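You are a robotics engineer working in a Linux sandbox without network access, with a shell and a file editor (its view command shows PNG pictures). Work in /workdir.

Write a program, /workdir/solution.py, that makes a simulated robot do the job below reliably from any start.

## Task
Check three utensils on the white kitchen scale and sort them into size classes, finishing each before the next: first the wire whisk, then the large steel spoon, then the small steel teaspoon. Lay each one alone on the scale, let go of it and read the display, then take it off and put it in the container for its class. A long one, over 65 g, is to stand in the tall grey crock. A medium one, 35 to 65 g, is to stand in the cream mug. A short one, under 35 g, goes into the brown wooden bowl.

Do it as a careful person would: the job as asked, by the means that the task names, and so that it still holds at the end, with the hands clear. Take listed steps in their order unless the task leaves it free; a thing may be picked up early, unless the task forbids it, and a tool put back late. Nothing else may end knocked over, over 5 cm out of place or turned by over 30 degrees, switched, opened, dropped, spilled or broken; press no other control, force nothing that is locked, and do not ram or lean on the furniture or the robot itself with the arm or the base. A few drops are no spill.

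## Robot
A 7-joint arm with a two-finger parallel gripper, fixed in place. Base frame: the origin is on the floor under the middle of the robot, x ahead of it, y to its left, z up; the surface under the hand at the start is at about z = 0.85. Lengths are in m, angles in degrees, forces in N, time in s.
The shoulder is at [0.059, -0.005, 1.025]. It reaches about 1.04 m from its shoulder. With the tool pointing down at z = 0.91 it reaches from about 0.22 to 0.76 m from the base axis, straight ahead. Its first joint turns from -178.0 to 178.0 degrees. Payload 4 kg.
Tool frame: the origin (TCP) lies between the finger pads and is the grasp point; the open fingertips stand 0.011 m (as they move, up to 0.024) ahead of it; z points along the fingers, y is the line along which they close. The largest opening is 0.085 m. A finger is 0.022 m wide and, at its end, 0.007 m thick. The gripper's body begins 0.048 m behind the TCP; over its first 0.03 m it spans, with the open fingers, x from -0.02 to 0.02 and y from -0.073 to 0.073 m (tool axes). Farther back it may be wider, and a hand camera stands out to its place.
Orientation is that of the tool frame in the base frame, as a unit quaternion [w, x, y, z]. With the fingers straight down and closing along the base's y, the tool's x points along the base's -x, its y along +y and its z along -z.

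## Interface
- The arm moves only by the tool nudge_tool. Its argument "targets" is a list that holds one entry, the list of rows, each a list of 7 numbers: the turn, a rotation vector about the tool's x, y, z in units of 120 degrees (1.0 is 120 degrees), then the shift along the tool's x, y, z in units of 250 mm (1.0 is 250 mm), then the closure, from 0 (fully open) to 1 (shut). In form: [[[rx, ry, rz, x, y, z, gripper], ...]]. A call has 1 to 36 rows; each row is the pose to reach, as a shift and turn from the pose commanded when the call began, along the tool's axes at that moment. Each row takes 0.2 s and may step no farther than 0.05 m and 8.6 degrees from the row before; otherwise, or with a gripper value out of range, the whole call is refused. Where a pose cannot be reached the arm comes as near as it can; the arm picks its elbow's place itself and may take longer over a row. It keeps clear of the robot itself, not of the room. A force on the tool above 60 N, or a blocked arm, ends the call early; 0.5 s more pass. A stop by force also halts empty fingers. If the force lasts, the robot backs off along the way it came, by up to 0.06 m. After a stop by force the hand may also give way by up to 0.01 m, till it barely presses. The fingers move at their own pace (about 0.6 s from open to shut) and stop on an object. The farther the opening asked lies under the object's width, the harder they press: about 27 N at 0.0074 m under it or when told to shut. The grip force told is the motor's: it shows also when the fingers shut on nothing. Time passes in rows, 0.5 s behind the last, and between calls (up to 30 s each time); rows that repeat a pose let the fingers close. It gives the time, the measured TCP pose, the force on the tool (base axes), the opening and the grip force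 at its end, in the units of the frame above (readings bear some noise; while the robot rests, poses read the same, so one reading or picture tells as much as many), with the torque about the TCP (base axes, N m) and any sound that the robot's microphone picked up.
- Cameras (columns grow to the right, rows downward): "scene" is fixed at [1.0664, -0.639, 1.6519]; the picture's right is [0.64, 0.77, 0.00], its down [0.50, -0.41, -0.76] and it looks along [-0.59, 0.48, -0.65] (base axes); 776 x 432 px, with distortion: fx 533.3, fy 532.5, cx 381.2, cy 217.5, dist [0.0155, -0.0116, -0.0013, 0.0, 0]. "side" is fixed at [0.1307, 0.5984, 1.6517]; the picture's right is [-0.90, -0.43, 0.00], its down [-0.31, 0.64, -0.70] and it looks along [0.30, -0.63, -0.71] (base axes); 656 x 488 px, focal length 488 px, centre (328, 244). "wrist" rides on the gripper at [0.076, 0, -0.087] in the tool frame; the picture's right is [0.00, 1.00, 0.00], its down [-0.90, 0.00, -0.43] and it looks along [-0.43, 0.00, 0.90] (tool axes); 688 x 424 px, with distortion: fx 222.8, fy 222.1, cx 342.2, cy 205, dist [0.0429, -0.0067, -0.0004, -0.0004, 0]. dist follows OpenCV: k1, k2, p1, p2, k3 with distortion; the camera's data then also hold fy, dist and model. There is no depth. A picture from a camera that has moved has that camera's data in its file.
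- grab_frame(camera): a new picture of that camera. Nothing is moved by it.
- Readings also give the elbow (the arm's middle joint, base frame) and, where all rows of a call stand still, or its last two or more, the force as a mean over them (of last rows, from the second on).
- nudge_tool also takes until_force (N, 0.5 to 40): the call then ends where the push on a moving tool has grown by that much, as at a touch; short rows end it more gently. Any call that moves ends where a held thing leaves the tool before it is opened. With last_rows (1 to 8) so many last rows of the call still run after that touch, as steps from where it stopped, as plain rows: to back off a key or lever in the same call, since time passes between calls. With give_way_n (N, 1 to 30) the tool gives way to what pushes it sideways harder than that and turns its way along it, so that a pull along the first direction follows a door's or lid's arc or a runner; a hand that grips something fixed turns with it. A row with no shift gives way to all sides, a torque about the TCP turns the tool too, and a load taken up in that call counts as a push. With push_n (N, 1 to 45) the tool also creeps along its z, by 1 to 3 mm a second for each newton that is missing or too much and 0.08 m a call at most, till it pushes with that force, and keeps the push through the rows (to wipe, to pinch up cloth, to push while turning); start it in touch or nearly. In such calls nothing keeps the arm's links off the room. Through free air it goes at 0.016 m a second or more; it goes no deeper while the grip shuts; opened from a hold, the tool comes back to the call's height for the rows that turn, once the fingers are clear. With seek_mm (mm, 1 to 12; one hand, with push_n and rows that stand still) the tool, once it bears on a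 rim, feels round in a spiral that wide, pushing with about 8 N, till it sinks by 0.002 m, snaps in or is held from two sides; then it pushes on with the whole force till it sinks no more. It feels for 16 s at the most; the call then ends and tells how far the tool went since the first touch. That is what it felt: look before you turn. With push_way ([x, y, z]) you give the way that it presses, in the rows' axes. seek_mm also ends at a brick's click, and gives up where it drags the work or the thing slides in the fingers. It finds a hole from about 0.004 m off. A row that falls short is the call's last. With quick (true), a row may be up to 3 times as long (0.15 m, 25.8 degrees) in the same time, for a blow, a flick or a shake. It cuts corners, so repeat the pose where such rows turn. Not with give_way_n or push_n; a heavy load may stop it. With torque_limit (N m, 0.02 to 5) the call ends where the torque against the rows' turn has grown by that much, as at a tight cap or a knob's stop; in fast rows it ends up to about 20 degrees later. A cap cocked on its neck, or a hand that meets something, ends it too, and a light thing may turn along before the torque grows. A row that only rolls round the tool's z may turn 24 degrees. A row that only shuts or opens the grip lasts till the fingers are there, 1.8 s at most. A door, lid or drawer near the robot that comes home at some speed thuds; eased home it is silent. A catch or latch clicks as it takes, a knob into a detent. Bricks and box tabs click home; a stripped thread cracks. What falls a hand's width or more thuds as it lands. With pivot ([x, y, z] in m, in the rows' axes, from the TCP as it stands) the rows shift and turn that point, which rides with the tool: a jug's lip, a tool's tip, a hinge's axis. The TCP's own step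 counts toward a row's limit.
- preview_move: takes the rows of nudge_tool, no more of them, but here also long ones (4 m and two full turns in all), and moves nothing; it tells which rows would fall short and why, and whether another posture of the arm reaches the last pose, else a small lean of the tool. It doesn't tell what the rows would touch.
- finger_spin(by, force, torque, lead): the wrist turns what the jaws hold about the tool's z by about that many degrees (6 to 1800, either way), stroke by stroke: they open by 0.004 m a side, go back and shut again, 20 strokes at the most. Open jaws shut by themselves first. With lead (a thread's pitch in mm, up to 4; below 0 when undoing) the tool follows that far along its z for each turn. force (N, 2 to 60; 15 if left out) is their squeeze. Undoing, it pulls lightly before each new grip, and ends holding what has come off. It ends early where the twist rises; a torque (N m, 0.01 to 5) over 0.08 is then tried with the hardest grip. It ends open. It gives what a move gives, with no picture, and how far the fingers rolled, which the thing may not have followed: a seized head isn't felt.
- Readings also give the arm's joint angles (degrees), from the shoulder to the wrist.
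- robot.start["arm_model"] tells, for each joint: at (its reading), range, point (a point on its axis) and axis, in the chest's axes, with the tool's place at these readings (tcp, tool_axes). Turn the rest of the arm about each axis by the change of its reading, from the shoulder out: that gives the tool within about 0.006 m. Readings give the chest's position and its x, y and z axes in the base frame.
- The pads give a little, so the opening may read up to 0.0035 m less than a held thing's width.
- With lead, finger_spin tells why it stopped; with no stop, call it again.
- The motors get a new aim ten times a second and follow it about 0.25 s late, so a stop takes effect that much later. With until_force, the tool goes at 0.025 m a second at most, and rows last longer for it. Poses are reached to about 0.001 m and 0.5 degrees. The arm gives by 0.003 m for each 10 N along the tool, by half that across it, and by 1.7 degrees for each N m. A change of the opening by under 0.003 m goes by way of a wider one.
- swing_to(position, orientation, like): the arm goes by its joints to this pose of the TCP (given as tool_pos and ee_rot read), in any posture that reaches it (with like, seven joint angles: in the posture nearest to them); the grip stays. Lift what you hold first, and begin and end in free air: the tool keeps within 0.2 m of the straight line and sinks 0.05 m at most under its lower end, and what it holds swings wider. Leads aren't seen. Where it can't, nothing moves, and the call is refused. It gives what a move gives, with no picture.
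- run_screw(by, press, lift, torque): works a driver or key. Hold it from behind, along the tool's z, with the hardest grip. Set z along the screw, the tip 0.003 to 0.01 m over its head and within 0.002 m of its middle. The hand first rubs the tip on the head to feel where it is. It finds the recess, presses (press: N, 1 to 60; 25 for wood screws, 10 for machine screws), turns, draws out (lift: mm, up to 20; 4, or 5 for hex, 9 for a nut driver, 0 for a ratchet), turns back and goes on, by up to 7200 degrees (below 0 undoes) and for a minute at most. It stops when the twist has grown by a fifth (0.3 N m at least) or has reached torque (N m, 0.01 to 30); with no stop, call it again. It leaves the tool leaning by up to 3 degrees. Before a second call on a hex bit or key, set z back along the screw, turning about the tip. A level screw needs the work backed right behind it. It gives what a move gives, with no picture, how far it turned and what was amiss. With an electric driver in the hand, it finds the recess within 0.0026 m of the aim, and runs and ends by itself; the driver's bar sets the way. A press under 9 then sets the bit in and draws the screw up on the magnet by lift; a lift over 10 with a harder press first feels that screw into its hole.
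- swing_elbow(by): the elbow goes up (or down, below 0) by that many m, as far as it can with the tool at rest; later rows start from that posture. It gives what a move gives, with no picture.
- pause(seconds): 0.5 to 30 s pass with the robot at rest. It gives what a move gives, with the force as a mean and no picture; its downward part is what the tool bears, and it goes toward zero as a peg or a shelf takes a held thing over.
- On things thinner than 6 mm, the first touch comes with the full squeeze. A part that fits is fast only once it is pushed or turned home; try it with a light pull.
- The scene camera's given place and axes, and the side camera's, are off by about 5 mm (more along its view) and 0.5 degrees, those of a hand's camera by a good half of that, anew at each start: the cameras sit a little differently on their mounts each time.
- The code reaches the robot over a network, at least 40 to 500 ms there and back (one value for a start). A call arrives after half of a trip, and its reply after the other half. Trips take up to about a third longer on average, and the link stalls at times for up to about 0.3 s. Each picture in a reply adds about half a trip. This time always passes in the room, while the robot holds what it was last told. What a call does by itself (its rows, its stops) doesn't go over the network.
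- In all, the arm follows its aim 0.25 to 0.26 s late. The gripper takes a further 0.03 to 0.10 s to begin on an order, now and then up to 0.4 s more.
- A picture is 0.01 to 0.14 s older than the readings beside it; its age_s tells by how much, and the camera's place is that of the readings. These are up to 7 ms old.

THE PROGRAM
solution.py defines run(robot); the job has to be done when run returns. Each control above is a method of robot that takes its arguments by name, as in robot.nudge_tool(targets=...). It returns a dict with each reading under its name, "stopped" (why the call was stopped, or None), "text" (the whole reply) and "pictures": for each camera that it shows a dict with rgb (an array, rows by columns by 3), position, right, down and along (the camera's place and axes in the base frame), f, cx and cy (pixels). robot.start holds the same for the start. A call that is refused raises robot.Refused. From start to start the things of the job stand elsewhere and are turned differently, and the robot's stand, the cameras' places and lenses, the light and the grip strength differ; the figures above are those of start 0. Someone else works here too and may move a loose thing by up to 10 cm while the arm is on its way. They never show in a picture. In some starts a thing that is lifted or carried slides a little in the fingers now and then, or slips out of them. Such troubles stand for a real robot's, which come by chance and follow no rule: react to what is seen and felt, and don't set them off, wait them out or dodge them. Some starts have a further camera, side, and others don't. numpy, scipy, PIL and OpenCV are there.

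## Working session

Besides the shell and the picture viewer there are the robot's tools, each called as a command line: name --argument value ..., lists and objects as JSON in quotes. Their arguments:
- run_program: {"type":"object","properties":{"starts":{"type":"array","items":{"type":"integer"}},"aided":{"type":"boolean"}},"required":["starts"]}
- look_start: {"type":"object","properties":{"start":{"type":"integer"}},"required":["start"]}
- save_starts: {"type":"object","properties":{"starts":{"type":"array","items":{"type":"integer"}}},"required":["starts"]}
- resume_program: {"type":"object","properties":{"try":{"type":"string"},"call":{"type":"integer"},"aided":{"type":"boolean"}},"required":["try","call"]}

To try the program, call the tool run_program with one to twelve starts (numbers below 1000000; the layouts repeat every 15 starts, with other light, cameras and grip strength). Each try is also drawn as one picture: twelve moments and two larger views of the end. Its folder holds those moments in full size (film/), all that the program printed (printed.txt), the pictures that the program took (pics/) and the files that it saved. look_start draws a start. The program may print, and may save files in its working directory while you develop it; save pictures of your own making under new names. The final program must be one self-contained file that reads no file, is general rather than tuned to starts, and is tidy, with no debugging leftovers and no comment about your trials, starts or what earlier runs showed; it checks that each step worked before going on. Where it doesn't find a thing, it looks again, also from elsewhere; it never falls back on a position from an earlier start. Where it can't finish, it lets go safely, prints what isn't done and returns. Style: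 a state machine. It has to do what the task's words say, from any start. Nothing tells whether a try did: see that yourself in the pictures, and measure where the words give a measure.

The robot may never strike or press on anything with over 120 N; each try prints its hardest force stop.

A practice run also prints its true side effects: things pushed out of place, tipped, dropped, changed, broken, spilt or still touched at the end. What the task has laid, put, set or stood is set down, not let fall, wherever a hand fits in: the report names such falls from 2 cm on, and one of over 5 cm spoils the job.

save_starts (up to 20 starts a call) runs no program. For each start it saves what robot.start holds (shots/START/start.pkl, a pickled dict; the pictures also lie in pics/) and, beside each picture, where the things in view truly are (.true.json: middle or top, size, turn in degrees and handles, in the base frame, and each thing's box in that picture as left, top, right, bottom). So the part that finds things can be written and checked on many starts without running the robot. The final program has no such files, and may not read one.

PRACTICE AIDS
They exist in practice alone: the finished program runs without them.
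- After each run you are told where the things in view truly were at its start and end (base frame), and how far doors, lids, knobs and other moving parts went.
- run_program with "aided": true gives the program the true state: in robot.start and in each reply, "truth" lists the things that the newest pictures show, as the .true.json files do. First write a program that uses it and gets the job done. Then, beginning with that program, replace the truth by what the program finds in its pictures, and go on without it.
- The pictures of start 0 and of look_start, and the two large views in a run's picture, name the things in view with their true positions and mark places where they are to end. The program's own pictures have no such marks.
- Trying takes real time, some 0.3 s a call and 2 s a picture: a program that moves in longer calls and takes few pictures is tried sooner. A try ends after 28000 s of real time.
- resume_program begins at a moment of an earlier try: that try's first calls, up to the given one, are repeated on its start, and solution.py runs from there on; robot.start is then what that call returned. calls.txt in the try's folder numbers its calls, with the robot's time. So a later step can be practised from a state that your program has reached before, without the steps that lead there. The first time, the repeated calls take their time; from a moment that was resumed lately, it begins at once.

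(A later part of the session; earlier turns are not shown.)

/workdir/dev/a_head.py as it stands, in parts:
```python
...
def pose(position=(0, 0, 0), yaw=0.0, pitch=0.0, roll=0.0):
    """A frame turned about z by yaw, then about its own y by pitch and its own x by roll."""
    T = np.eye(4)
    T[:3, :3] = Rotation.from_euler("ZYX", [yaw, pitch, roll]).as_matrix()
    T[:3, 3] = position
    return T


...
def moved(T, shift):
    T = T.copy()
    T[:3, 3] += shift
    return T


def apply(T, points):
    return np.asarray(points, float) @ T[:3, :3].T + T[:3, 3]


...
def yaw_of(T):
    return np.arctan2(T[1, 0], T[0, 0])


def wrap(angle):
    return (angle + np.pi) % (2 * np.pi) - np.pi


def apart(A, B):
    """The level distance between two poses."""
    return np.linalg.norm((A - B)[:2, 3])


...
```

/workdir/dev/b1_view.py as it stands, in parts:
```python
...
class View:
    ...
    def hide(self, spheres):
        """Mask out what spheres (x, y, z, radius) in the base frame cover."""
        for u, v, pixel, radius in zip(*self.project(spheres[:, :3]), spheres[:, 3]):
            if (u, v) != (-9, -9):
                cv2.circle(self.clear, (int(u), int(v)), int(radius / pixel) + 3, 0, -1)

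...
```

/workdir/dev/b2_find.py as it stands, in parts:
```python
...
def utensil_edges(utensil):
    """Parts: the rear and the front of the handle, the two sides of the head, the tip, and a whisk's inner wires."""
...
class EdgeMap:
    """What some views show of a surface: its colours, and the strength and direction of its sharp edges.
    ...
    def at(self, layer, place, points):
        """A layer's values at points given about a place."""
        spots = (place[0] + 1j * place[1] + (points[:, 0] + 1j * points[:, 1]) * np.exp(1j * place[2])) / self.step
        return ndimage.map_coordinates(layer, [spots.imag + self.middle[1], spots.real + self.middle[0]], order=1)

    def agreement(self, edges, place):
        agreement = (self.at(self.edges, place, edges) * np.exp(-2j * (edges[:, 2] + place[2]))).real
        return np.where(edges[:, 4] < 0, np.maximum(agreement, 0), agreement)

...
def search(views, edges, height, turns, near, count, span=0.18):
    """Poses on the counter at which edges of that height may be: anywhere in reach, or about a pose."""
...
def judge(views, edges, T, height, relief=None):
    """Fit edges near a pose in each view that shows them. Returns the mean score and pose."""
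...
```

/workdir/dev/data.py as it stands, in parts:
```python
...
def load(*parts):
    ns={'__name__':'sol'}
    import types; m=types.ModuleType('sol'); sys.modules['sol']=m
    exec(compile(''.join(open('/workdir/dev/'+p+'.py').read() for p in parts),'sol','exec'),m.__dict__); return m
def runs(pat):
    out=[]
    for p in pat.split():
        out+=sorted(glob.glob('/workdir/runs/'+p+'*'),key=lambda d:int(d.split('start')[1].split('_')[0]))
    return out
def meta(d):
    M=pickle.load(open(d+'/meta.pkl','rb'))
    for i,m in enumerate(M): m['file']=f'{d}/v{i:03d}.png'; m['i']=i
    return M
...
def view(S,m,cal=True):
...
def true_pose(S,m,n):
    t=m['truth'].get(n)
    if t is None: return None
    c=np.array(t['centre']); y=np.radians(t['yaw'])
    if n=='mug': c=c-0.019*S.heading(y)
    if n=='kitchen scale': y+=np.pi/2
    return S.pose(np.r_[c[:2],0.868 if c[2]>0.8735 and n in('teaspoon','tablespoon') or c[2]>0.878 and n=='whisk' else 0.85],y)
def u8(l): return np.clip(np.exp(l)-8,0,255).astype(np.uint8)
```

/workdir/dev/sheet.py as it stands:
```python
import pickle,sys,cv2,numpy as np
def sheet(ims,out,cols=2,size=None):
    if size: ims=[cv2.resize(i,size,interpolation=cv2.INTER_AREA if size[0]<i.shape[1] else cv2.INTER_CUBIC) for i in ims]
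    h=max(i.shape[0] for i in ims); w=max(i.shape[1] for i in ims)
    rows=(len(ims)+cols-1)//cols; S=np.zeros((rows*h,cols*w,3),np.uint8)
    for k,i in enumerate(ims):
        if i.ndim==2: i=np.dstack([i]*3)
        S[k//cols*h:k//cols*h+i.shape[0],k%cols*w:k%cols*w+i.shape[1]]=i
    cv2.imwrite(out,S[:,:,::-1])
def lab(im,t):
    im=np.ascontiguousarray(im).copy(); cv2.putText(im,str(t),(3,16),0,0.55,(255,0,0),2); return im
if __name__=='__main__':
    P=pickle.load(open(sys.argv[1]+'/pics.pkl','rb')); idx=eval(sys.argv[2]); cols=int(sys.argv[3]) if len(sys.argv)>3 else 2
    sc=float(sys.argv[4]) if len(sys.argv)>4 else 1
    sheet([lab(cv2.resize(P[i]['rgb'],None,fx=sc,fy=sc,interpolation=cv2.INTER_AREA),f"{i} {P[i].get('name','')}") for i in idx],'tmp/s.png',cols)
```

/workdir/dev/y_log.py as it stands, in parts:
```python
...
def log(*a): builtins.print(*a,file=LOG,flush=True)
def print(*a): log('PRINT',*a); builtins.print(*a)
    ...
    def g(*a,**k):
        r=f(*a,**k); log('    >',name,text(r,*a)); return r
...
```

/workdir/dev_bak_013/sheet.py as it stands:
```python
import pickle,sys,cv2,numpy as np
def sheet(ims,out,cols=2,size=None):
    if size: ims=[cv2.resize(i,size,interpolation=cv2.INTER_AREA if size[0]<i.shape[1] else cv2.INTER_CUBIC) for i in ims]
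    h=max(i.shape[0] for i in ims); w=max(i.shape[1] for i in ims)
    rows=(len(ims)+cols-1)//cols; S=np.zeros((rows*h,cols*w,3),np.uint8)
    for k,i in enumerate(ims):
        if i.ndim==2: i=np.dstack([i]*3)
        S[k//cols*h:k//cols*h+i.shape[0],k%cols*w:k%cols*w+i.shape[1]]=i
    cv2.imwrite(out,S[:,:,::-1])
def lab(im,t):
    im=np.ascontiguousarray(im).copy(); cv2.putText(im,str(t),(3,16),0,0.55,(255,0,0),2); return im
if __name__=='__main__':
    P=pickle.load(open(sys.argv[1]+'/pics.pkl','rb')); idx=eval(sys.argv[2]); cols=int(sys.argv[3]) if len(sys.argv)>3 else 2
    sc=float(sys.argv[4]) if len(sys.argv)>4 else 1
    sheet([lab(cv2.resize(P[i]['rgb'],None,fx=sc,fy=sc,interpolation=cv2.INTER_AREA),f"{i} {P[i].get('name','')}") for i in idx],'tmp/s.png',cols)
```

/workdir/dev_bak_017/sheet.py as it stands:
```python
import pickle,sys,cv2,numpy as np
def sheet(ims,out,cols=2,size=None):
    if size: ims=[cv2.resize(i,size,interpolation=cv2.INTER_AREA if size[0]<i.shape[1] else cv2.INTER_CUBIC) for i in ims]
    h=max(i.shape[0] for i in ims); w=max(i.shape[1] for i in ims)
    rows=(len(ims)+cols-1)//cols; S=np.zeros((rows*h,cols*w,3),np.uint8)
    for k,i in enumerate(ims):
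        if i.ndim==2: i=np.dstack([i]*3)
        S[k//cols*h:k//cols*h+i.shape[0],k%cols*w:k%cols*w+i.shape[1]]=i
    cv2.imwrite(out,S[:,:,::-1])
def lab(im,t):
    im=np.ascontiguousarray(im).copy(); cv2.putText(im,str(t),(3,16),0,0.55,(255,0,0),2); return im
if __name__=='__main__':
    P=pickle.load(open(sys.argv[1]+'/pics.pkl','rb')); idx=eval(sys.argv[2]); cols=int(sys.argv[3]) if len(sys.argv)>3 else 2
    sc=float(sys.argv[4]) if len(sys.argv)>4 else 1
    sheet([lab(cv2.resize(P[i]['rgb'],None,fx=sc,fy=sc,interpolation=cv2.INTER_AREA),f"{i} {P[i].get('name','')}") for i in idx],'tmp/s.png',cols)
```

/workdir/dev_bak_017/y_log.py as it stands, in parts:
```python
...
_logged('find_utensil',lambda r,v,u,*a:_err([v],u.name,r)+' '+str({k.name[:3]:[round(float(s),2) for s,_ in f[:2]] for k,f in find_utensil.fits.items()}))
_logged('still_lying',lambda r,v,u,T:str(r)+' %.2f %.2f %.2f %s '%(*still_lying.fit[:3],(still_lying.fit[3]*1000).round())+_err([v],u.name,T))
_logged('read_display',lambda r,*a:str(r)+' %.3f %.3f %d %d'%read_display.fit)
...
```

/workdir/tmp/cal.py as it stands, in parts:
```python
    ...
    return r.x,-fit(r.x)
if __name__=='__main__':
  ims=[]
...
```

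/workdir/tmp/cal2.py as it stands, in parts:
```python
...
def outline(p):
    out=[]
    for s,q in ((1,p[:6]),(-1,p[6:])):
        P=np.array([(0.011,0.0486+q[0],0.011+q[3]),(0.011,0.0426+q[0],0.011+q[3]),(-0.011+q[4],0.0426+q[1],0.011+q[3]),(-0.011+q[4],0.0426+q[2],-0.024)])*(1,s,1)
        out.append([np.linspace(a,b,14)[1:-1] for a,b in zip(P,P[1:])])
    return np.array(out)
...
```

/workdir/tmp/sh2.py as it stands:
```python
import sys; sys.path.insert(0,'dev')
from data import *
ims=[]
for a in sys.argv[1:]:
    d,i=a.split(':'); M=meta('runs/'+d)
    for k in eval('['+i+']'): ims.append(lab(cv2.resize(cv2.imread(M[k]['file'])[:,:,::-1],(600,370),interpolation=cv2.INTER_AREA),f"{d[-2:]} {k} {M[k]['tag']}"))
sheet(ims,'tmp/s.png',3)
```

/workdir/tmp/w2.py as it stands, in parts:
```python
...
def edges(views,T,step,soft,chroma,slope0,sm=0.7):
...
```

```bash
cd /workdir && grep -n "likely_ut\|find_utensil\|still_l\|PRINT\|  pic\|SHORT" runs/020_start404/log.txt | cut -c1-330 | sed -n 1,130p | grep -v "survey wrist"
```

```text
23:  pic 8 find_vessels/verified_vessel/look_for_vessel wrist
26:  pic 9 find_vessels/verified_vessel/look_for_vessel wrist
30:  pic 10 find_vessels/verified_vessel/look_for_vessel wrist
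33:  pic 11 find_vessels/verified_vessel/look_for_vessel wrist
37:  pic 12 find_vessels/verified_vessel/look_for_vessel wrist
40:  pic 13 find_vessels/verified_vessel/look_for_vessel wrist
43:    > likely_utensils [0.842 0.097 0.85 ] 144 ERR 256.8 216.5 149.3 tilt 0 | [0.831 0.085 0.85 ] 135 ERR 247.1 203.4 140.2 tilt 0 | [0.252 0.804 0.85 ] -126 ERR -391.8 868.9 -120.6 tilt 0 | [0.788 0.149 0.85 ] -38 ERR 198.7 263.1 -32.8 tilt 0 | [0.332 0.082 0.85 ] 129 ERR -249.7 157.2 133.8 tilt 0
47:  pic 14 check_scale/look_at_scale wrist
51:  pic 15 check_scale/look_at_scale wrist
56:  pic 16 locate/look_for_utensil wrist
57:    > find_utensil None (in view) {'whi': [0.0, 0.0], 'tab': [0.31, 0.0], 'tea': [0.43, 0.42]}
59:  pic 17 locate/look_for_utensil wrist
60:    > find_utensil None (in view) {'whi': [0.3, 0.29], 'tab': [0.27, 0.25], 'tea': [0.35, 0.33]}
62:  pic 18 locate/look_for_utensil wrist
63:    > find_utensil None (in view) {'whi': [0.0, 0.0], 'tab': [0.37, 0.0], 'tea': [0.44, 0.43]}
65:  pic 19 locate/look_for_utensil wrist
66:    > find_utensil None (in view) {'whi': [0.29, 0.26], 'tab': [0.25, 0.24], 'tea': [0.37, 0.32]}
69:  pic 20 locate/look_for_utensil wrist
70:    > find_utensil None (in view) {'whi': [0.35, 0.0], 'tab': [0.39, 0.33], 'tea': [0.35, 0.34]}
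72:  pic 21 locate/look_for_utensil wrist
73:    > find_utensil None (in view) {'whi': [0.37, 0.34], 'tab': [0.29, 0.28], 'tea': [0.48, 0.47]}
76:  pic 22 locate/look_for_utensil wrist
77:    > find_utensil None (in view) {'whi': [0.31, 0.29], 'tab': [0.34, 0.27], 'tea': [0.45, 0.45]}
79:  pic 23 locate/look_for_utensil wrist
80:    > find_utensil None (in view) {'whi': [0.31, 0.27], 'tab': [0.31, 0.28], 'tea': [0.46, 0.35]}
83:  pic 24 locate/look_for_utensil wrist
84:    > find_utensil None (in view) {'whi': [0.27, 0.0], 'tab': [0.65, 0.37], 'tea': [0.45, 0.45]}
86:  pic 25 locate/look_for_utensil wrist
87:    > find_utensil None (in view) {'whi': [0.26, 0.22], 'tab': [0.62, 0.32], 'tea': [0.44, 0.4]}
88:PRINT whisk: it was not found
115:    > likely_utensils [0.196 0.746 0.85 ] -128 ERR -442.5 806.2 -122.8 tilt 0 | [0.231 0.781 0.85 ] -129 ERR -411.1 844.8 -123.6 tilt 0 | [0.8   0.156 0.85 ] -48 ERR 210.1 271.8 -43.4 tilt 0 | [0.289 0.84  0.85 ] -127 ERR -358.9 908.2 -122.1 tilt 0 | [0.3   0.829 0.85 ] -134 ERR -346.9 898.4 -129.4 tilt 0
119:  pic 34 locate/look_for_utensil wrist
121:    > find_utensil [0.277 0.806 0.85 ] -135 ERR -367.8 873.1 -130.2 tilt 0 {'whi': [0.46, 0.42], 'tab': [0.48, 0.41], 'tea': [0.52, 0.52]}
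123:  pic 35 locate/look_for_utensil wrist
125:    > find_utensil None (in view) {'whi': [0.41, 0.39], 'tab': [0.35, 0.3], 'tea': [0.49, 0.47]}
127:  pic 36 locate/look_for_utensil wrist
128:    > find_utensil None (in view) {'whi': [0.37, 0.35], 'tab': [0.0, 0.0], 'tea': [0.35, 0.35]}
130:  pic 37 locate/look_for_utensil wrist
131:    > find_utensil [0.324 0.86  0.85 ] -140 ERR -325.6 930.8 -134.7 tilt 0 {'whi': [0.44, 0.35], 'tab': [0.34, 0.34], 'tea': [0.38, 0.38]}
133:  pic 38 locate/look_for_utensil wrist
134:    > find_utensil [0.323 0.861 0.85 ] -136 ERR -326.2 932.5 -130.9 tilt 0 {'whi': [0.5, 0.47], 'tab': [0.37, 0.36], 'tea': [0.52, 0.52]}
138:  pic 39 pick wrist
140:    > still_lying False [0.323 0.861 0.85 ] -136 ERR -326.2 932.5 -130.9 tilt 0
141:PRINT whisk: it is not seen between the fingers
147:  pic 40 locate/look_for_utensil wrist
149:    > find_utensil [0.321 0.86  0.85 ] -136 ERR -328.1 931.2 -130.9 tilt 0 {'whi': [0.49, 0.46], 'tab': [0.39, 0.37], 'tea': [0.5, 0.48]}
153:  pic 41 pick wrist
155:    > still_lying False [0.321 0.86  0.85 ] -136 ERR -328.1 931.2 -130.9 tilt 0
160:PRINT whisk: a move was stopped
167:  pic 42 locate/look_for_utensil wrist
171:    > find_utensil [0.351 0.87  0.85 ] -135 ERR -299.3 943.4 -130.1 tilt 0 {'whi': [0.46, 0.45], 'tab': [0.41, 0.39], 'tea': [0.49, 0.48]}
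173:  pic 43 locate/look_for_utensil wrist
175:    > find_utensil None (in view) {'whi': [0.4, 0.39], 'tab': [0.33, 0.3], 'tea': [0.51, 0.5]}
176:PRINT whisk: it was not found
201:    > likely_utensils [ 0.566 -0.099  0.85 ] -5 ERR -0.8 -3.1 -0.2 tilt 0 | [0.198 0.742 0.85 ] -124 ERR -440.4 802.2 -119.2 tilt 0 | [0.29  0.808 0.85 ] -135 ERR -354.8 876.7 -130.5 tilt 0 | [0.211 0.751 0.85 ] 34 ERR -428.3 812.5 39.3 tilt 0 | [0.029 0.75  0.85 ] -45 ERR -609.3 795.4 -40.0 tilt 0
205:  pic 50 locate/look_for_utensil wrist
206:    > find_utensil [ 0.564 -0.1    0.85 ] -3 ERR -2.2 -3.9 2.1 tilt 0 {'whi': [0.55, 0.27], 'tab': [0.43, 0.42], 'tea': [0.47, 0.3]}
210:  pic 51 pick wrist
211:    > still_lying True [ 0.564 -0.1    0.85 ] -3 ERR -2.2 -3.9 2.1 tilt 0
218:PRINT whisk: the handle is not in the fingers
224:  pic 52 locate/look_for_utensil wrist
226:    > find_utensil None (in view) {'whi': [0.37, 0.23], 'tab': [0.37, 0.3], 'tea': [0.47, 0.45]}
228:  pic 53 locate/look_for_utensil wrist
229:    > find_utensil [ 0.565 -0.033  0.85 ] -10 ERR 4.2 -2.2 -1.4 tilt 0 {'whi': [0.44, 0.37], 'tab': [0.4, 0.37], 'tea': [0.45, 0.43]}
231:  pic 54 locate/look_for_utensil wrist
232:    > find_utensil [ 0.556 -0.03   0.85 ] -9 ERR -4.7 -0.8 0.3 tilt 0 {'whi': [0.51, 0.35], 'tab': [0.46, 0.35], 'tea': [0.39, 0.0]}
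236:  pic 55 pick wrist
237:    > still_lying True [ 0.556 -0.03   0.85 ] -9 ERR -4.7 -0.8 0.3 tilt 0
249:  pic 56 weigh/look_at_scale wrist
254:  pic 57 weigh/look_at_scale wrist
258:  pic 58 weigh/look_for_utensil wrist
259:    > find_utensil [0.492 0.177 0.868] -0 ERR 1.4 -2.0 -0.2 tilt 0 {'whi': [0.49, 0.23], 'tab': [0.37, 0.35], 'tea': [0.47, 0.42]}
260:PRINT whisk: 75 g, for the crock
263:  pic 59 inspect/look_at_vessel/look_for_vessel wrist
265:  pic 60 inspect/vessel_from_afar scene
269:  pic 61 locate/look_for_utensil wrist
270:    > find_utensil [0.488 0.179 0.868] 1 ERR -2.7 -0.2 0.8 tilt 0 {'whi': [0.6, 0.0], 'tab': [0.43, 0.43], 'tea': [0.55, 0.42]}
274:  pic 62 pick wrist
275:    > still_lying True [0.488 0.179 0.868] 1 ERR -2.7 -0.2 0.8 tilt 0
284:  pic 63 stow/vessel_from_afar scene
292:  pic 64 confirm/look_at_vessel/look_for_vessel wrist
296:PRINT whisk: in the crock
298:    > likely_utensils [0.274 0.814 0.85 ] -130 ERR 569.6 -419.6 101.1 tilt 0 | [0.307 0.104 0.85 ] 127 ERR -3.1 1.1 -1.6 tilt 0 | [0.545 0.116 0.868] 56 ERR -143.5 -190.8 -72.8 tilt 0 | [0.012 0.772 0.85 ] 125 ERR 702.1 -190.4 -3.8 tilt 0 | [0.528 0.099 0.868] -148 ERR -145.9 -167.0 82.8 tilt 0
302:  pic 65 check_scale/look_at_scale wrist
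306:  pic 66 check_scale/look_at_scale wrist
312:  pic 67 locate/look_for_utensil wrist
314:    > find_utensil None (in view) {'whi': [0.47, 0.37], 'tab': [0.34, 0.32], 'tea': [0.5, 0.5]}
316:  pic 68 locate/look_for_utensil wrist
318:    > find_utensil None (in view) {'whi': [0.36, 0.35], 'tab': [0.33, 0.29], 'tea': [0.49, 0.48]}
320:  pic 69 locate/look_for_utensil wrist
321:    > find_utensil [0.307 0.105 0.85 ] 129 ERR -1.8 0.5 0.0 tilt 0 {'whi': [0.27, 0.0], 'tab': [0.62, 0.38], 'tea': [0.45, 0.42]}
325:  pic 70 pick wrist
326:    > still_lying True [0.307 0.105 0.85 ] 129 ERR -1.8 0.5 0.0 tilt 0
331:PRINT tablespoon: the handle is not in the fingers
337:  pic 71 locate/look_for_utensil wrist
339:    > find_utensil [0.31 0.1  0.85] 127 ERR -1.4 0.1 0.6 tilt 0 {'whi': [0.24, 0.0], 'tab': [0.63, 0.0], 'tea': [0.46, 0.45]}
343:  pic 72 pick wrist
344:    > still_lying True [0.31 0.1  0.85] 127 ERR -1.4 0.1 0.6 tilt 0
356:  pic 73 weigh/look_at_scale wrist
361:  pic 74 weigh/look_at_scale wrist
365:  pic 75 weigh/look_for_utensil wrist
366:    > find_utensil [0.486 0.177 0.868] 180 ERR -1.8 1.2 -0.3 tilt 0 {'whi': [0.38, 0.28], 'tab': [0.73, 0.41], 'tea': [0.48, 0.47]}
367:PRINT tablespoon: 46 g, for the mug
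370:  pic 76 inspect/look_at_vessel/look_for_vessel wrist
372:  pic 77 inspect/vessel_from_afar scene
376:  pic 78 locate/look_for_utensil wrist
377:    > find_utensil [0.483 0.176 0.868] 180 ERR 0.8 1.6 -0.2 tilt 0 {'whi': [0.34, 0.27], 'tab': [0.68, 0.42], 'tea': [0.51, 0.46]}
381:  pic 79 pick wrist
```

```bash
cd /workdir && export OMP_NUM_THREADS=1 OPENBLAS_NUM_THREADS=1 && python3 tmp/sh2.py 020_start404:0,1,2,3,4,38,39,50,53
```

```text
(no output)
```

View /workdir/tmp/s.png

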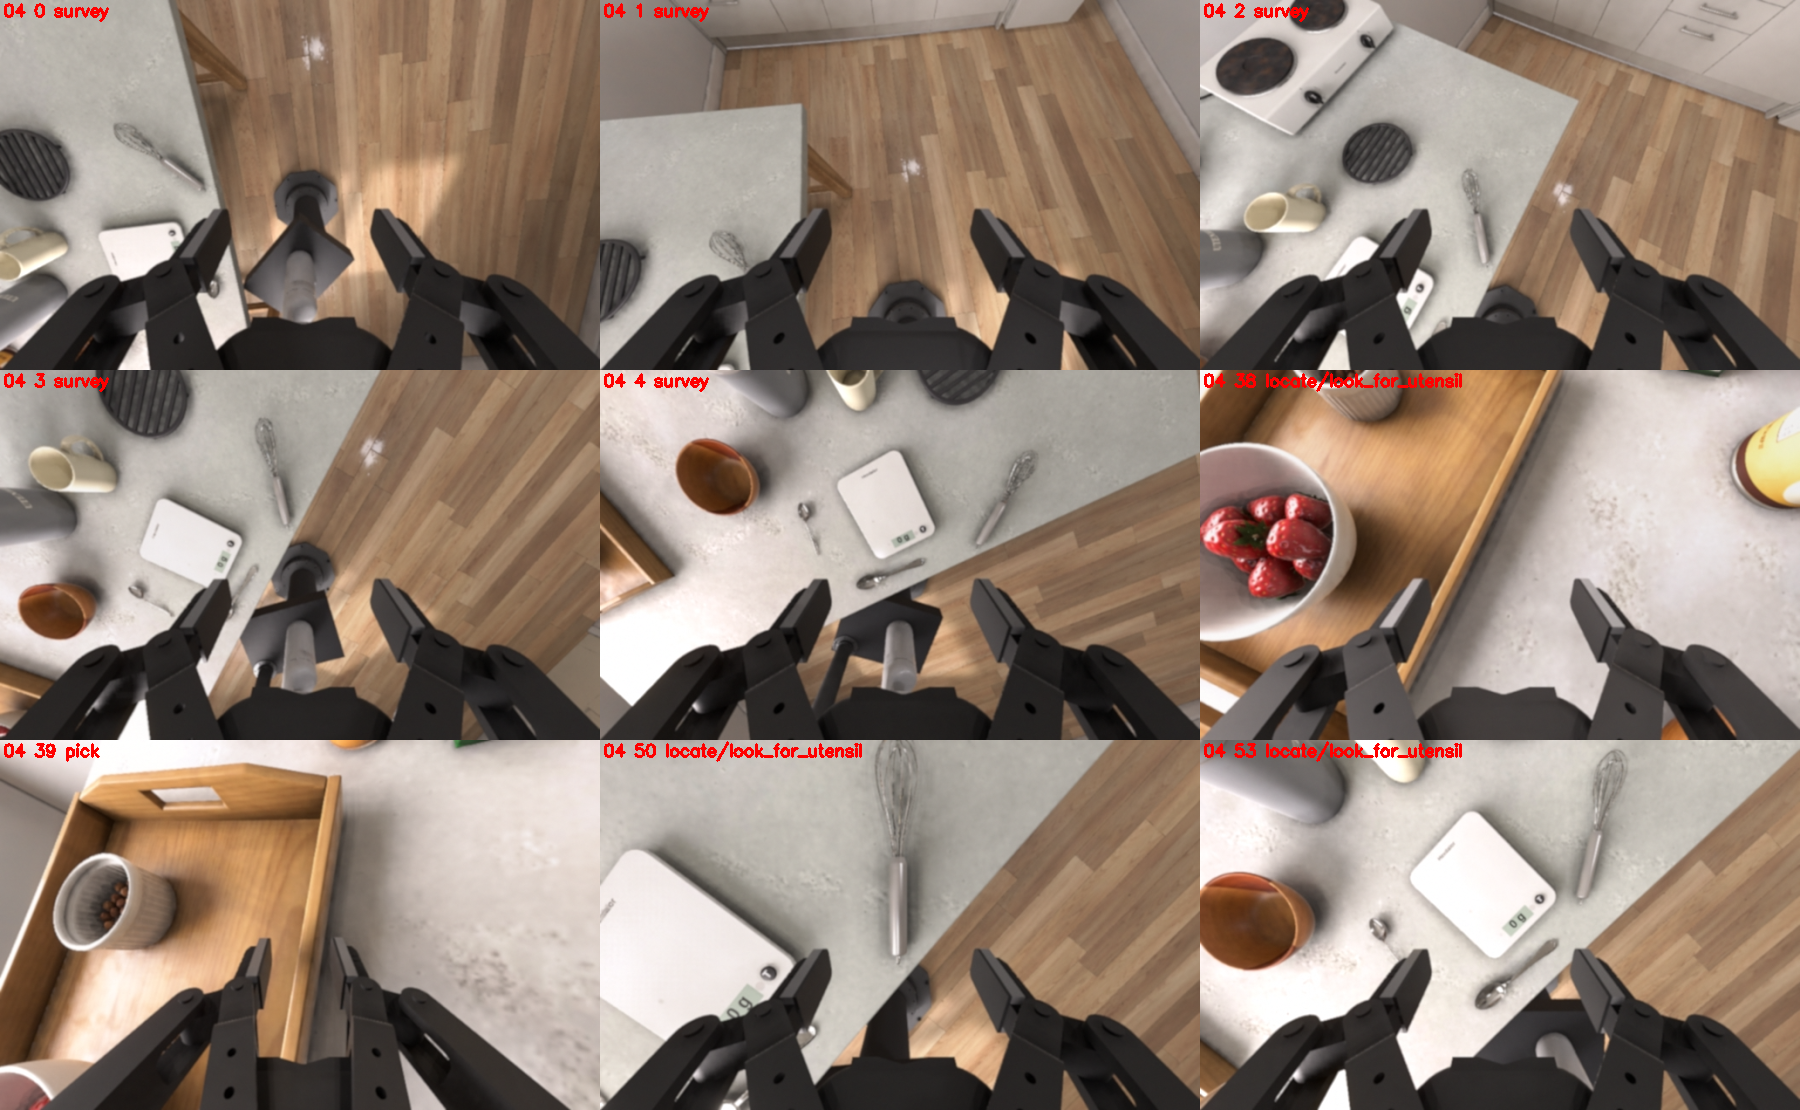

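```bash
cd /workdir && cat tmp/fp.py; ls -d runs/*/meta.pkl | wc -l; ls -d runs/*/meta.pkl | sed 's/runs\///; s/_start.*//' | sort | uniq -c; cat runs/018_start56/pics/005_wrist.json 2>/dev/null | head -c 900; df -h /workdir | tail -1
```

```text
import sys,time,pickle; sys.path.insert(0,'dev')
from data import *
from multiprocessing import Pool
S=load('a_head','b1_view','b2_find'); np.set_printoptions(precision=2,suppress=True,linewidth=200)
def floor(sc):
    return lambda T:0.85+0.018*bool((abs(S.apply(np.linalg.inv(sc),T[:3,3])[:2])<(0.11,0.085)).all())
def one(a):
    d,m=a; v=view(S,m); t0=time.time()
    near=true_pose(S,m,m['utensil']) if m['tag'] in('locate','weigh') else m['scale'] if 'scale' in m['tag'] else m['vessels'][m['vessel']]
    if near is None: return []
    S.find_utensil(v,S.WHISK,floor(m['scale']),near); F=S.find_utensil.fits; out=[]; t0=time.time()-t0
    for u in S.UTENSILS:
        T=true_pose(S,m,u.name); riv=[f for k in S.UTENSILS if k is not u for f in F[k]]; seen_true=False
        for s,X in F[u]:
            ok=T is not None and S.apart(X,T)<0.02 and abs(S.wrap(S.yaw_of(X)-S.yaw_of(T)))<0.25
            dom=max([o for o,P in riv if S.in_line(X,P)],default=0)
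            who=min([(np.linalg.norm(X[:2,3]-t.get('centre',[9,9])[:2]),k+str(t.get('tilt'))) for k,t in m['truth'].items()]+[(0.1,'-')])[1]
            out.append(dict(d=d.split('/')[-1],i=m['i'],tag=m['tag'],sought=m['utensil'],u=u.name,s=s,ok=ok,dom=dom,who=who,t=t0,after=seen_true)); seen_true|=ok
        if u.name==m['utensil'] and m['tag'] in('locate','weigh') and not seen_true: out.append(dict(d=d.split('/')[-1],i=m['i'],tag=m['tag'],sought=m['utensil'],u=u.name,s=0,ok=True,dom=0,who='',t=t0,after=False))
    return out
jobs=[(d,m) for d in runs(sys.argv[1]) for m in [m for m in meta(d) if m['tag'] in('locate','weigh','confirm/look_at_vessel','inspect/look_at_vessel')][:24]]
with Pool(2) as p: R=sum(p.map(one,jobs,chunksize=3),[])
pickle.dump(R,open('tmp/fp.pkl','wb')); print(np.mean([r['t'] for r in R]))
f=lambda r:(r['d'],r['i'],r['tag'][:4],round(float(r['s']),2),round(float(r['dom']),2),r['who'])
for u in S.UTENSILS:
  print(u.name)
  for tag in('locate','weigh'):
    g=sorted([r for r in R if r['u']==u.name==r['sought'] and r['ok'] and not r['after'] and r['tag']==tag],key=lambda r:r['s']); print('  ',tag,len(g),np.percentile([r['s'] for r in g],[0,10,50]),[f(r) for r in g[:3]])
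  g=sorted([r for r in R if r['u']==u.name and r['ok'] and not r['after'] and r['s']>.42],key=lambda r:r['s']-r['dom']); print('   dominated',[f(r) for r in g[:4]])
  b=sorted([r for r in R if r['u']==u.name and not r['ok'] and not r['after'] and r['dom']<r['s']],key=lambda r:-r['s']); print('   false',[f(r) for r in b[:8]])
  b=sorted([r for r in R if r['u']==u.name and not r['ok'] and not r['after'] and r['dom']>r['s']>.42],key=lambda r:r['dom']-r['s']); print('   saved',len(b),[f(r) for r in b[:4]])
72
      1 005
      1 006
     10 007
      3 008
     12 009
      3 010
      3 012
     12 013
      1 015
      1 016
     12 017
     12 018
      1 020
{"position": [0.3431, -0.3626, 1.3599], "right": [-0.7865, -0.6176, -0.0019], "down": [-0.6005, 0.764, 0.236], "along": [-0.1442, 0.1868, -0.9717], "f": 222.8, "cx": 342.2, "cy": 205.0, "fy": 222.1, "dist": [0.0429, -0.0067, -0.0004, -0.0004, 0], "model": "radial", "age_s": 0.103}/dev/vda        252G  5.2G   76G   7% /
```

```bash
cd /workdir && export OMP_NUM_THREADS=1 OPENBLAS_NUM_THREADS=1 && cat > tmp/col.py <<'E'
# collect candidates (true and false) in close views with rectified patches
import sys,time,pickle; sys.path.insert(0,'dev')
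from data import *
from multiprocessing import Pool
S=load('a_head','b1_view','b2_find')
def floor(sc):
    return lambda T:0.85+0.018*bool(sc is not None and (abs(S.apply(np.linalg.inv(sc),T[:3,3])[:2])<(0.11,0.085)).all())
def one(a):
    d,m=a; v=view(S,m); out=[]
    # the point on the counter above the fingers
    ray=v.axes[2]-0.25*v.axes[1]; p=v.position+ray*(0.85-v.position[2])/ray[2]; near=S.pose(p)
    for n in('crock','mug','bowl'):
        if n in m['vessels'] and ((m['utensil']!='whisk' and n=='crock') or (m['utensil']=='teaspoon' and n=='mug') or ('confirm' in m['tag'] and n==m['vessel'])):
            V={x.name:x for x in S.VESSELS}[n]; v.hide(np.array([(*S.apply(m['vessels'][n],S.UP*V.height),V.radius)]))
    fl=floor(m['scale'])
    for u in S.UTENSILS:
        E,(x,_,z)=S.utensil_edges(u),np.array(u.outline).T; T0=true_pose(S,m,u.name)
        if T0 is not None and m['truth'][u.name]['centre'][2]>0.893: T0=None
        C=S.search([v],E,z[-4],S.ALL_TURNS,near,6,0.3)
        for T in C+([T0] if T0 is not None else []):
            forced=T is T0
            T=S.moved(T,S.UP*(fl(T)-T[2,3])); s,X=S.judge([v],E,T,0,(x,z))
            ok=T0 is not None and S.apart(X,T0)<0.022 and abs(S.wrap(S.yaw_of(X)-S.yaw_of(T0)))<0.2
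            if s<=0 or (ok and not forced) or (not ok and (forced or s<0.25)): continue
            who=min([(np.linalg.norm(X[:2,3]-t.get('centre',[9,9])[:2]),k) for k,t in m['truth'].items() if k in('whisk','tablespoon','teaspoon')]+[(0.09,'-')])[1]
            out.append(dict(d=d,i=m['i'],tag=m['tag'],sought=m['utensil'],u=u.name,s=s,ok=ok,who=who,X=X,off=S.apart(X,near),dist=np.linalg.norm(X[:3,3]-v.position)))
    return out
jobs=[]
for d in runs(sys.argv[1]):
    M=[m for m in meta(d) if m['cam']=='wrist' and m['held'] is None]
    A=[m for m in M if 'locate' in m['tag'] or m['tag'] in('weigh','weigh/look_for_utensil')]
    B=[m for m in M if 'vessel' in m['tag']][::2]
    jobs+=[(d,m) for m in A+B]
print(len(jobs),flush=True); t=time.time()
with Pool(2) as p: R=sum(p.map(one,jobs,chunksize=8),[])
pickle.dump(R,open(sys.argv[2],'wb')); print(len(R),time.time()-t)
E
python3 tmp/col.py "020 018 017 013 012 010 009" tmp/col1.pkl
```

```text
919
Still running in the background as job /tmp/bash_jobs.1000/9208a836ad16 (pid 6451).
```

```bash
cd /workdir && export OMP_NUM_THREADS=1 OPENBLAS_NUM_THREADS=1 && cat /tmp/bash_jobs.1000/9208a836ad16/stdout; cat > tmp/col2.py <<'E'
import sys,time,pickle; sys.path.insert(0,'dev')
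from data import *
from multiprocessing import Pool
from itertools import groupby
S=load('a_head','b1_view','b2_find'); U={u.name:u for u in S.UTENSILS}
R=pickle.load(open(sys.argv[1],'rb')); MM={}
def one(g):
    d,i=g[0]['d'],g[0]['i']
    if d not in MM: MM[d]=meta(d)
    v=view(S,MM[d][i])
    px=v.rgb[::4,::4][v.clear[::4,::4]>0]; hi,lo=px.max(1),px.min(1); grey=px[(hi-lo<.25*hi)&(hi>50)&(hi<245)]
    level=np.median(np.log(grey+8).mean(1)) if len(grey)>200 else 5
    for r in g:
        u=U[r['u']]; x,_,z=np.array(u.outline).T
        c=S.EdgeMap([v],r['X'],x[-1]+0.05,0.06,0.0012,(x,z)); E=S.utensil_edges(u)
        r['col']=c.colours[::2,::2].astype(np.float16); r['seen']=c.seen[::2,::2]>0; r['edge']=np.dstack([c.edges.real,c.edges.imag])[::2,::2].astype(np.float16); r['level']=level
        a=c.agreement(E,S.HERE); w=c.at(c.seen,S.HERE,E); k=(2*E[:,3]+(E[:,4]<0)).astype(int)
        r['parts']=np.bincount(k,a,12)/np.maximum(np.bincount(k,w,12),1)
    return g
G=[list(g) for _,g in groupby(R,key=lambda r:(r['d'],r['i']))]
with Pool(2) as p: R=sum(p.map(one,G,chunksize=8),[])
pickle.dump(R,open(sys.argv[2],'wb'))
for u in U:
    t=np.array([r['s'] for r in R if r['u']==u and r['ok']]); f=np.array([r['s'] for r in R if r['u']==u and not r['ok'] and r['who']=='-'])
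    print(u,len(t),np.percentile(t,[0,1,5,10,50]).round(2),len(f),np.sort(f)[::-1][[0,1,2,5,10,20,50,100]].round(2))
E
time python3 tmp/col2.py tmp/col1.pkl tmp/col2.pkl; ls -la tmp/col2.pkl; free -g | head -2
```

```text
919
7835 1332.1931347846985
whisk 178 [0.25 0.36 0.5  0.56 0.69] 1024 [0.53 0.53 0.53 0.51 0.49 0.47 0.44 0.41]
tablespoon 291 [0.5  0.51 0.57 0.59 0.7 ] 1237 [0.56 0.56 0.55 0.53 0.52 0.51 0.47 0.44]
teaspoon 320 [0.33 0.49 0.59 0.62 0.74] 2163 [0.63 0.62 0.61 0.6  0.57 0.56 0.52 0.5 ]
-rw-r--r-- 1 agent agent 522190230 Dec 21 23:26 tmp/col2.pkl
               total        used        free      shared  buff/cache   available
Mem:               3           0           2           0           1           3
real	2m10.048s
user	3m12.847s
sys	0m33.243s
```

```bash
cd /workdir && export OMP_NUM_THREADS=1 OPENBLAS_NUM_THREADS=1 && cat > tmp/pv.py <<'E'
import sys,pickle; sys.path.insert(0,'dev')
from data import *
def patch(r,txt=''):
    a=u8(r['col'].astype(np.float32))*r['seen'][...,None]; b=np.zeros((51,147,3),np.uint8); o=(147-a.shape[1])//2; b[:a.shape[0],o:o+a.shape[1]]=a
    b=cv2.resize(b,None,fx=2,fy=2,interpolation=cv2.INTER_CUBIC); cv2.putText(b,f"{r['u'][:3]} {r['s']:.2f} {r['d'].split('/')[-1].replace('_start',':')}:{r['i']} {txt}",(2,12),0,.42,(0,0,255),1); return b
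if __name__=='__main__':
    R=pickle.load(open('tmp/col2.pkl','rb')); ims=[]
    for u in('whisk','tablespoon','teaspoon'):
        ims+=[patch(r,'%.2f'%r['dist']) for r in sorted([r for r in R if r['u']==u and not r['ok'] and r['who']=='-'],key=lambda r:-r['s'])[:72:4]]
        ims+=[patch(r,'T %.2f'%r['dist']) for r in sorted([r for r in R if r['u']==u and r['ok']],key=lambda r:r['s'])[:6]]
    sheet(ims,'tmp/s.png',6)
E
python3 tmp/pv.py
```

```text
(no output)
```

View /workdir/tmp/s.png

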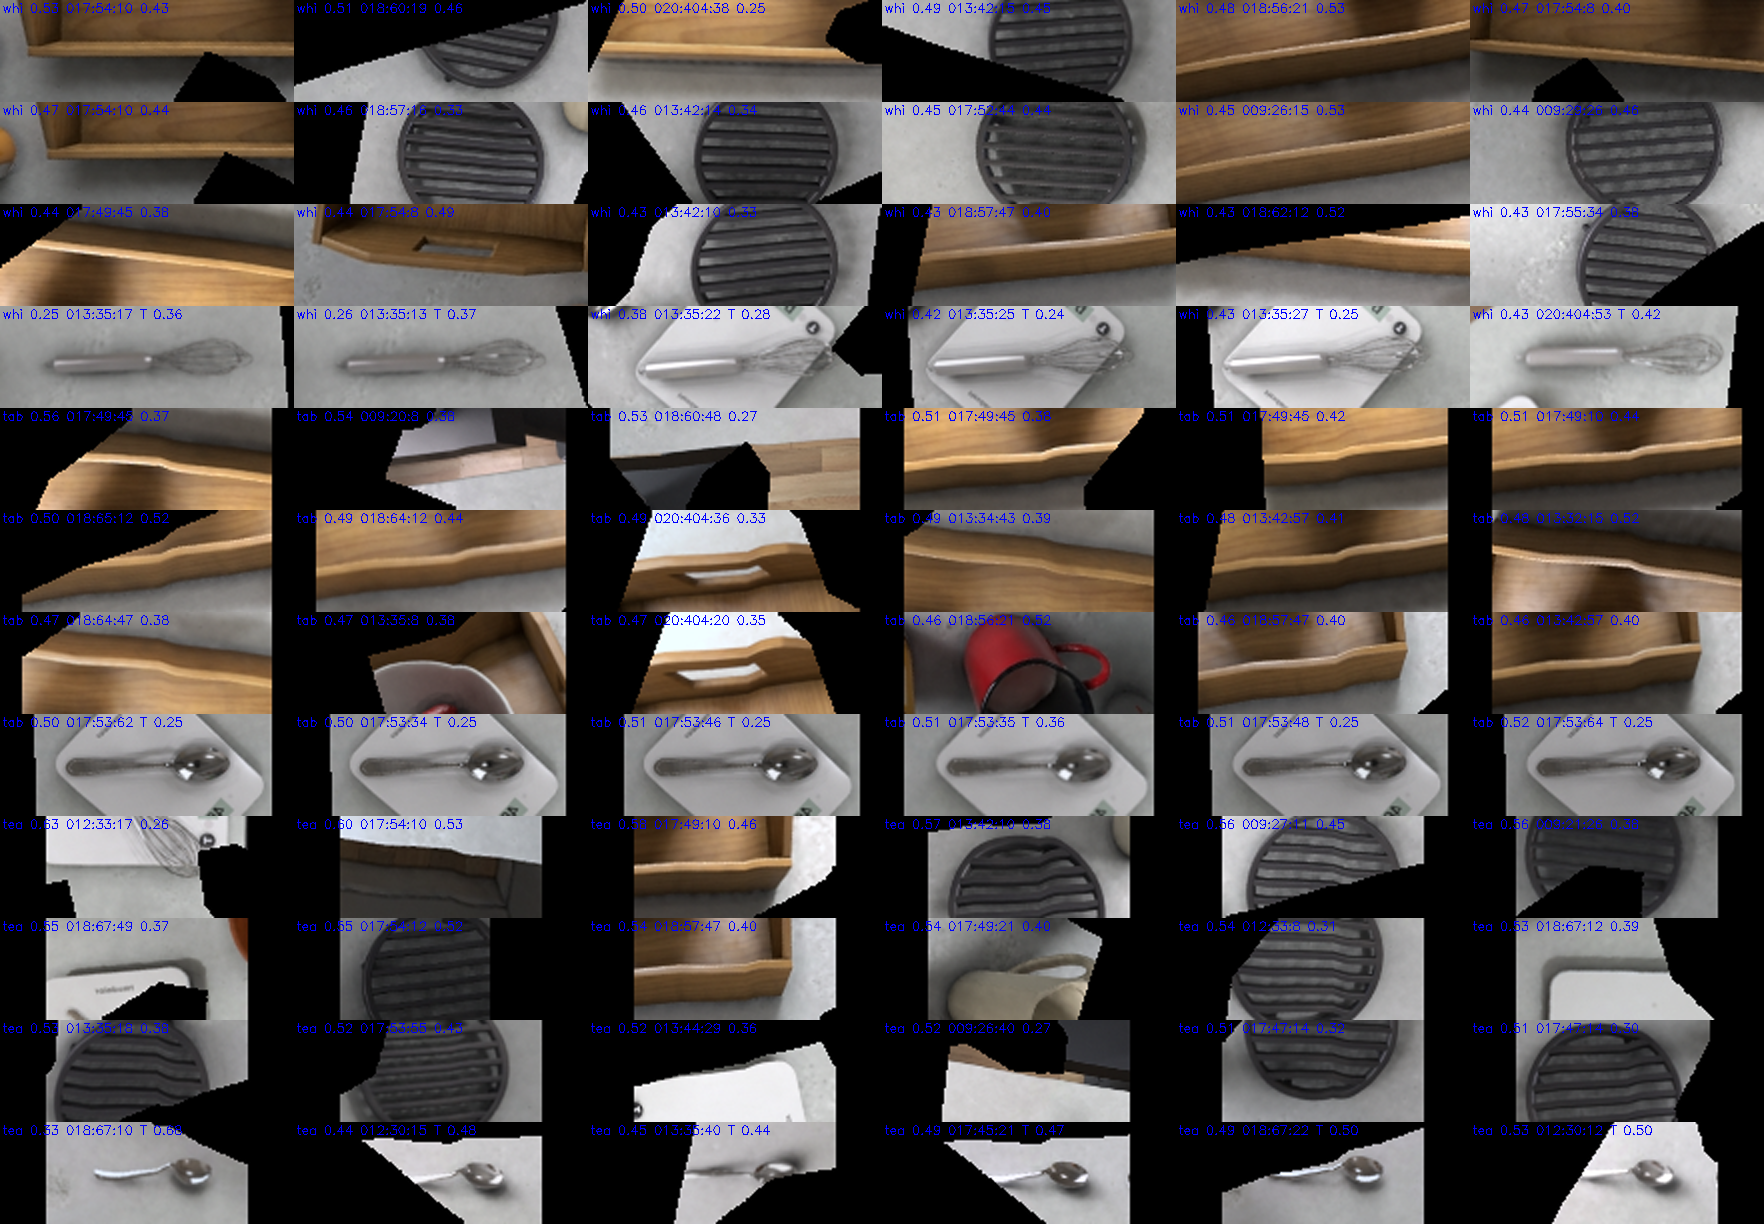

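```bash
cd /workdir && export OMP_NUM_THREADS=1 OPENBLAS_NUM_THREADS=1 && cat > tmp/ft.py <<'E'
import sys,pickle; sys.path.insert(0,'dev'); sys.path.insert(0,'tmp')
from data import *
from pv import patch
from scipy import ndimage
np.set_printoptions(precision=2,suppress=True,linewidth=200)
S=load('a_head','b1_view','b2_find'); U={u.name:u for u in S.UTENSILS}
R=pickle.load(open('tmp/col2.pkl','rb'))
def at(r,L,P):
    u=U[r['u']]; hx=round((u.outline[-1][0]+0.05)/0.0012)*0.0012
    return ndimage.map_coordinates(L.astype(np.float32),[(P[:,1]+0.06)/0.0024,(P[:,0]+hx)/0.0024],order=1)
EE={n:S.utensil_edges(u) for n,u in U.items()}
out=[]
for r in R:
    E=EE[r['u']]; f={}
    for nm,P in(('ring',E[E[:,4]<0]),('own',E[E[:,4]>0]*(1,.5,1,1,1))):
        ok=at(r,r['seen'],P)>.99; c=np.array([at(r,r['col'][...,k],P) for k in range(3)]).T
        e=at(r,np.hypot(*r['edge'].astype(np.float32).transpose(2,0,1)),P)
        f[nm]=np.c_[c.max(1)-c.min(1),c.mean(1)-r['level'],e,P[:,3],ok,P[:,0],P[:,1]].astype(np.float32)
    out.append(dict({k:v for k,v in r.items() if k not in('col','seen','edge')},**f))
pickle.dump(out,open('tmp/ft.pkl','wb'))
T=[r for r in out if r['ok']]
for k,nm in enumerate(('chroma','bright','edge')):
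    for w in('ring','own'):
        v=np.array([np.percentile(r[w][r[w][:,4]>0,k],[10,25,50,75,90]) for r in T]); print(nm,w,'min',v.min(0),'1%',np.percentile(v,1,axis=0),'99%',np.percentile(v,99,axis=0),'max',v.max(0))
E
python3 tmp/ft.py
```

```text
chroma ring min [0.   0.   0.   0.01 0.01] 1% [0.   0.   0.01 0.01 0.01] 99% [0.02 0.03 0.04 0.06 0.37] max [0.03 0.05 0.07 0.14 0.47]
chroma own min [0.   0.   0.01 0.02 0.02] 1% [0.   0.01 0.01 0.03 0.03] 99% [0.05 0.09 0.11 0.16 0.23] max [0.07 0.11 0.15 0.18 0.29]
bright ring min [-1.44 -0.81 -0.36 -0.31 -0.25] 1% [-0.94 -0.5  -0.17 -0.1  -0.05] 99% [0.07 0.21 0.35 0.4  0.48] max [1.06 1.18 1.22 1.24 1.24]
bright own min [-2.3  -1.68 -1.23 -0.91 -0.7 ] 1% [-1.75 -1.26 -1.   -0.82 -0.6 ] 99% [-0.31 -0.2   0.16  0.37  0.44] max [-0.19  0.13  0.47  0.64  0.92]
edge ring min [0.   0.   0.   0.01 0.05] 1% [0.   0.   0.   0.02 0.07] 99% [0.04 0.08 0.2  0.55 0.85] max [0.08 0.12 0.29 0.65 0.89]
edge own min [0.01 0.07 0.46 0.67 0.78] 1% [0.05 0.28 0.58 0.75 0.84] 99% [0.7  0.83 0.93 0.97 0.99] max [0.74 0.86 0.96 0.98 0.99]
```

```bash
cd /workdir && export OMP_NUM_THREADS=1 OPENBLAS_NUM_THREADS=1 && cat > tmp/ft2.py <<'E'
import sys,pickle,numpy as np
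np.set_printoptions(precision=2,suppress=True,linewidth=200)
R=pickle.load(open('tmp/ft.pkl','rb'))
def rep(name,f,show=True):
    s=name+': '
    for u in('whisk','tablespoon','teaspoon'):
        t=np.array([f(r) for r in R if r['u']==u and r['ok']]); n=np.array([f(r) for r in R if r['u']==u and not r['ok'] and r['who']=='-'])
        s+=f"\n   {u[:3]} T {np.percentile(t,[0,1,5,10,50])} F {np.sort(n)[::-1][[0,1,2,5,10,20,50]]} miss@top {(t<n.max()).mean():.3f} @5 {(t<np.sort(n)[-6]).mean():.3f}"
    print(s)
def share(r,ch=.15,br=-.55,ed=9,w='ring'):
    a=r[w]; a=a[a[:,4]>0]; return ((a[:,0]<ch)&(a[:,1]>br)&(a[:,2]<ed)).mean() if len(a) else 0
if __name__=='__main__':
    rep('score',lambda r:r['s'])
    rep('share',lambda r:share(r))
    rep('s*share',lambda r:r['s']*share(r))
    rep('s*share ed.6',lambda r:r['s']*share(r,ed=.6))
    rep('s*share ed.4',lambda r:r['s']*share(r,ed=.4))
    rep('s*min(1,share/.8)',lambda r:r['s']*min(1,share(r)/.8))
    rep('s*share*own',lambda r:r['s']*share(r)*share(r,.25,-9,w='own'))
E
python3 tmp/ft2.py
```

```text
score: 
   whi T [0.25 0.36 0.5  0.56 0.69] F [0.53 0.53 0.53 0.51 0.49 0.47 0.44] miss@top 0.079 @5 0.062
   tab T [0.5  0.51 0.57 0.59 0.7 ] F [0.56 0.56 0.55 0.53 0.52 0.51 0.47] miss@top 0.045 @5 0.034
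   tea T [0.33 0.49 0.59 0.62 0.74] F [0.63 0.62 0.61 0.6  0.57 0.56 0.52] miss@top 0.116 @5 0.059
share: 
   whi T [0.74 0.77 0.83 0.85 0.98] F [1. 1. 1. 1. 1. 1. 1.] miss@top 0.697 @5 0.697
   tab T [0.68 0.7  0.81 0.88 0.98] F [1. 1. 1. 1. 1. 1. 1.] miss@top 0.591 @5 0.591
   tea T [0.85 0.88 0.91 0.92 1.  ] F [1. 1. 1. 1. 1. 1. 1.] miss@top 0.497 @5 0.497
s*share: 
   whi T [0.23 0.35 0.43 0.52 0.64] F [0.47 0.43 0.4  0.39 0.36 0.34 0.3 ] miss@top 0.062 @5 0.017
   tab T [0.41 0.45 0.51 0.54 0.66] F [0.47 0.45 0.44 0.43 0.42 0.4  0.38] miss@top 0.014 @5 0.003
   tea T [0.32 0.46 0.57 0.6  0.72] F [0.63 0.6  0.56 0.53 0.49 0.48 0.46] miss@top 0.184 @5 0.034
s*share ed.6: 
   whi T [0.21 0.31 0.42 0.5  0.61] F [0.47 0.42 0.4  0.38 0.35 0.33 0.29] miss@top 0.079 @5 0.034
   tab T [0.41 0.44 0.48 0.52 0.63] F [0.44 0.43 0.43 0.41 0.4  0.38 0.35] miss@top 0.017 @5 0.007
   tea T [0.3  0.38 0.48 0.53 0.7 ] F [0.57 0.51 0.49 0.46 0.45 0.44 0.43] miss@top 0.159 @5 0.031
s*share ed.4: 
   whi T [0.2  0.28 0.38 0.45 0.57] F [0.47 0.42 0.39 0.38 0.35 0.32 0.28] miss@top 0.129 @5 0.051
   tab T [0.38 0.4  0.44 0.47 0.6 ] F [0.44 0.42 0.41 0.39 0.39 0.36 0.34] miss@top 0.052 @5 0.010
   tea T [0.27 0.35 0.45 0.48 0.67] F [0.56 0.5  0.47 0.45 0.44 0.42 0.41] miss@top 0.203 @5 0.056
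s*min(1,share/.8): 
   whi T [0.25 0.36 0.5  0.56 0.69] F [0.47 0.43 0.4  0.39 0.36 0.34 0.31] miss@top 0.051 @5 0.017
   tab T [0.5  0.51 0.56 0.59 0.7 ] F [0.52 0.52 0.49 0.45 0.43 0.42 0.39] miss@top 0.024 @5 0.000
   tea T [0.33 0.49 0.59 0.62 0.74] F [0.63 0.61 0.57 0.54 0.52 0.49 0.46] miss@top 0.116 @5 0.019
s*share*own: 
   whi T [0.23 0.35 0.43 0.52 0.64] F [0.47 0.43 0.4  0.39 0.36 0.34 0.3 ] miss@top 0.062 @5 0.017
   tab T [0.41 0.45 0.51 0.54 0.66] F [0.47 0.45 0.44 0.43 0.42 0.4  0.38] miss@top 0.014 @5 0.003
   tea T [0.32 0.46 0.57 0.59 0.72] F [0.63 0.6  0.56 0.53 0.49 0.48 0.46] miss@top 0.197 @5 0.034
```

```bash
cd /workdir && export OMP_NUM_THREADS=1 OPENBLAS_NUM_THREADS=1 && cat > tmp/pv2.py <<'E'
import sys,pickle; sys.path.insert(0,'dev'); sys.path.insert(0,'tmp')
from data import *
from pv import patch
from ft2 import share,R as F
R=pickle.load(open('tmp/col2.pkl','rb')); ims=[]
for r,f in zip(R,F): r['sh']=share(f); r['seenf']=f['own'][:,4].mean()
for u in('whisk','tablespoon','teaspoon'):
    ims+=[patch(r,'%.2f %.2f'%(r['sh'],r['off'])) for r in sorted([r for r in R if r['u']==u and not r['ok'] and r['who']=='-' and r['sh']>.62],key=lambda r:-r['s'])[:18]]
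sheet(ims,'tmp/s.png',6)
for u in('whisk','tablespoon','teaspoon'):
    for nm,g in(('sought',[r for r in R if r['u']==u==r['sought'] and r['ok'] and 'vessel' not in r['tag']]),):
        print(u,nm,len(g),np.percentile([r['s'] for r in g],[0,1,5,10]).round(2),'seen',np.percentile([r['seenf'] for r in g],[0,1,5,10]).round(2))
E
python3 tmp/pv2.py
```

```text
whisk sought 177 [0.25 0.35 0.5  0.57] seen [0.77 0.82 0.95 0.98]
tablespoon sought 212 [0.5  0.51 0.55 0.59] seen [0.89 0.94 1.   1.  ]
teaspoon sought 195 [0.59 0.59 0.64 0.67] seen [1. 1. 1. 1.]
```

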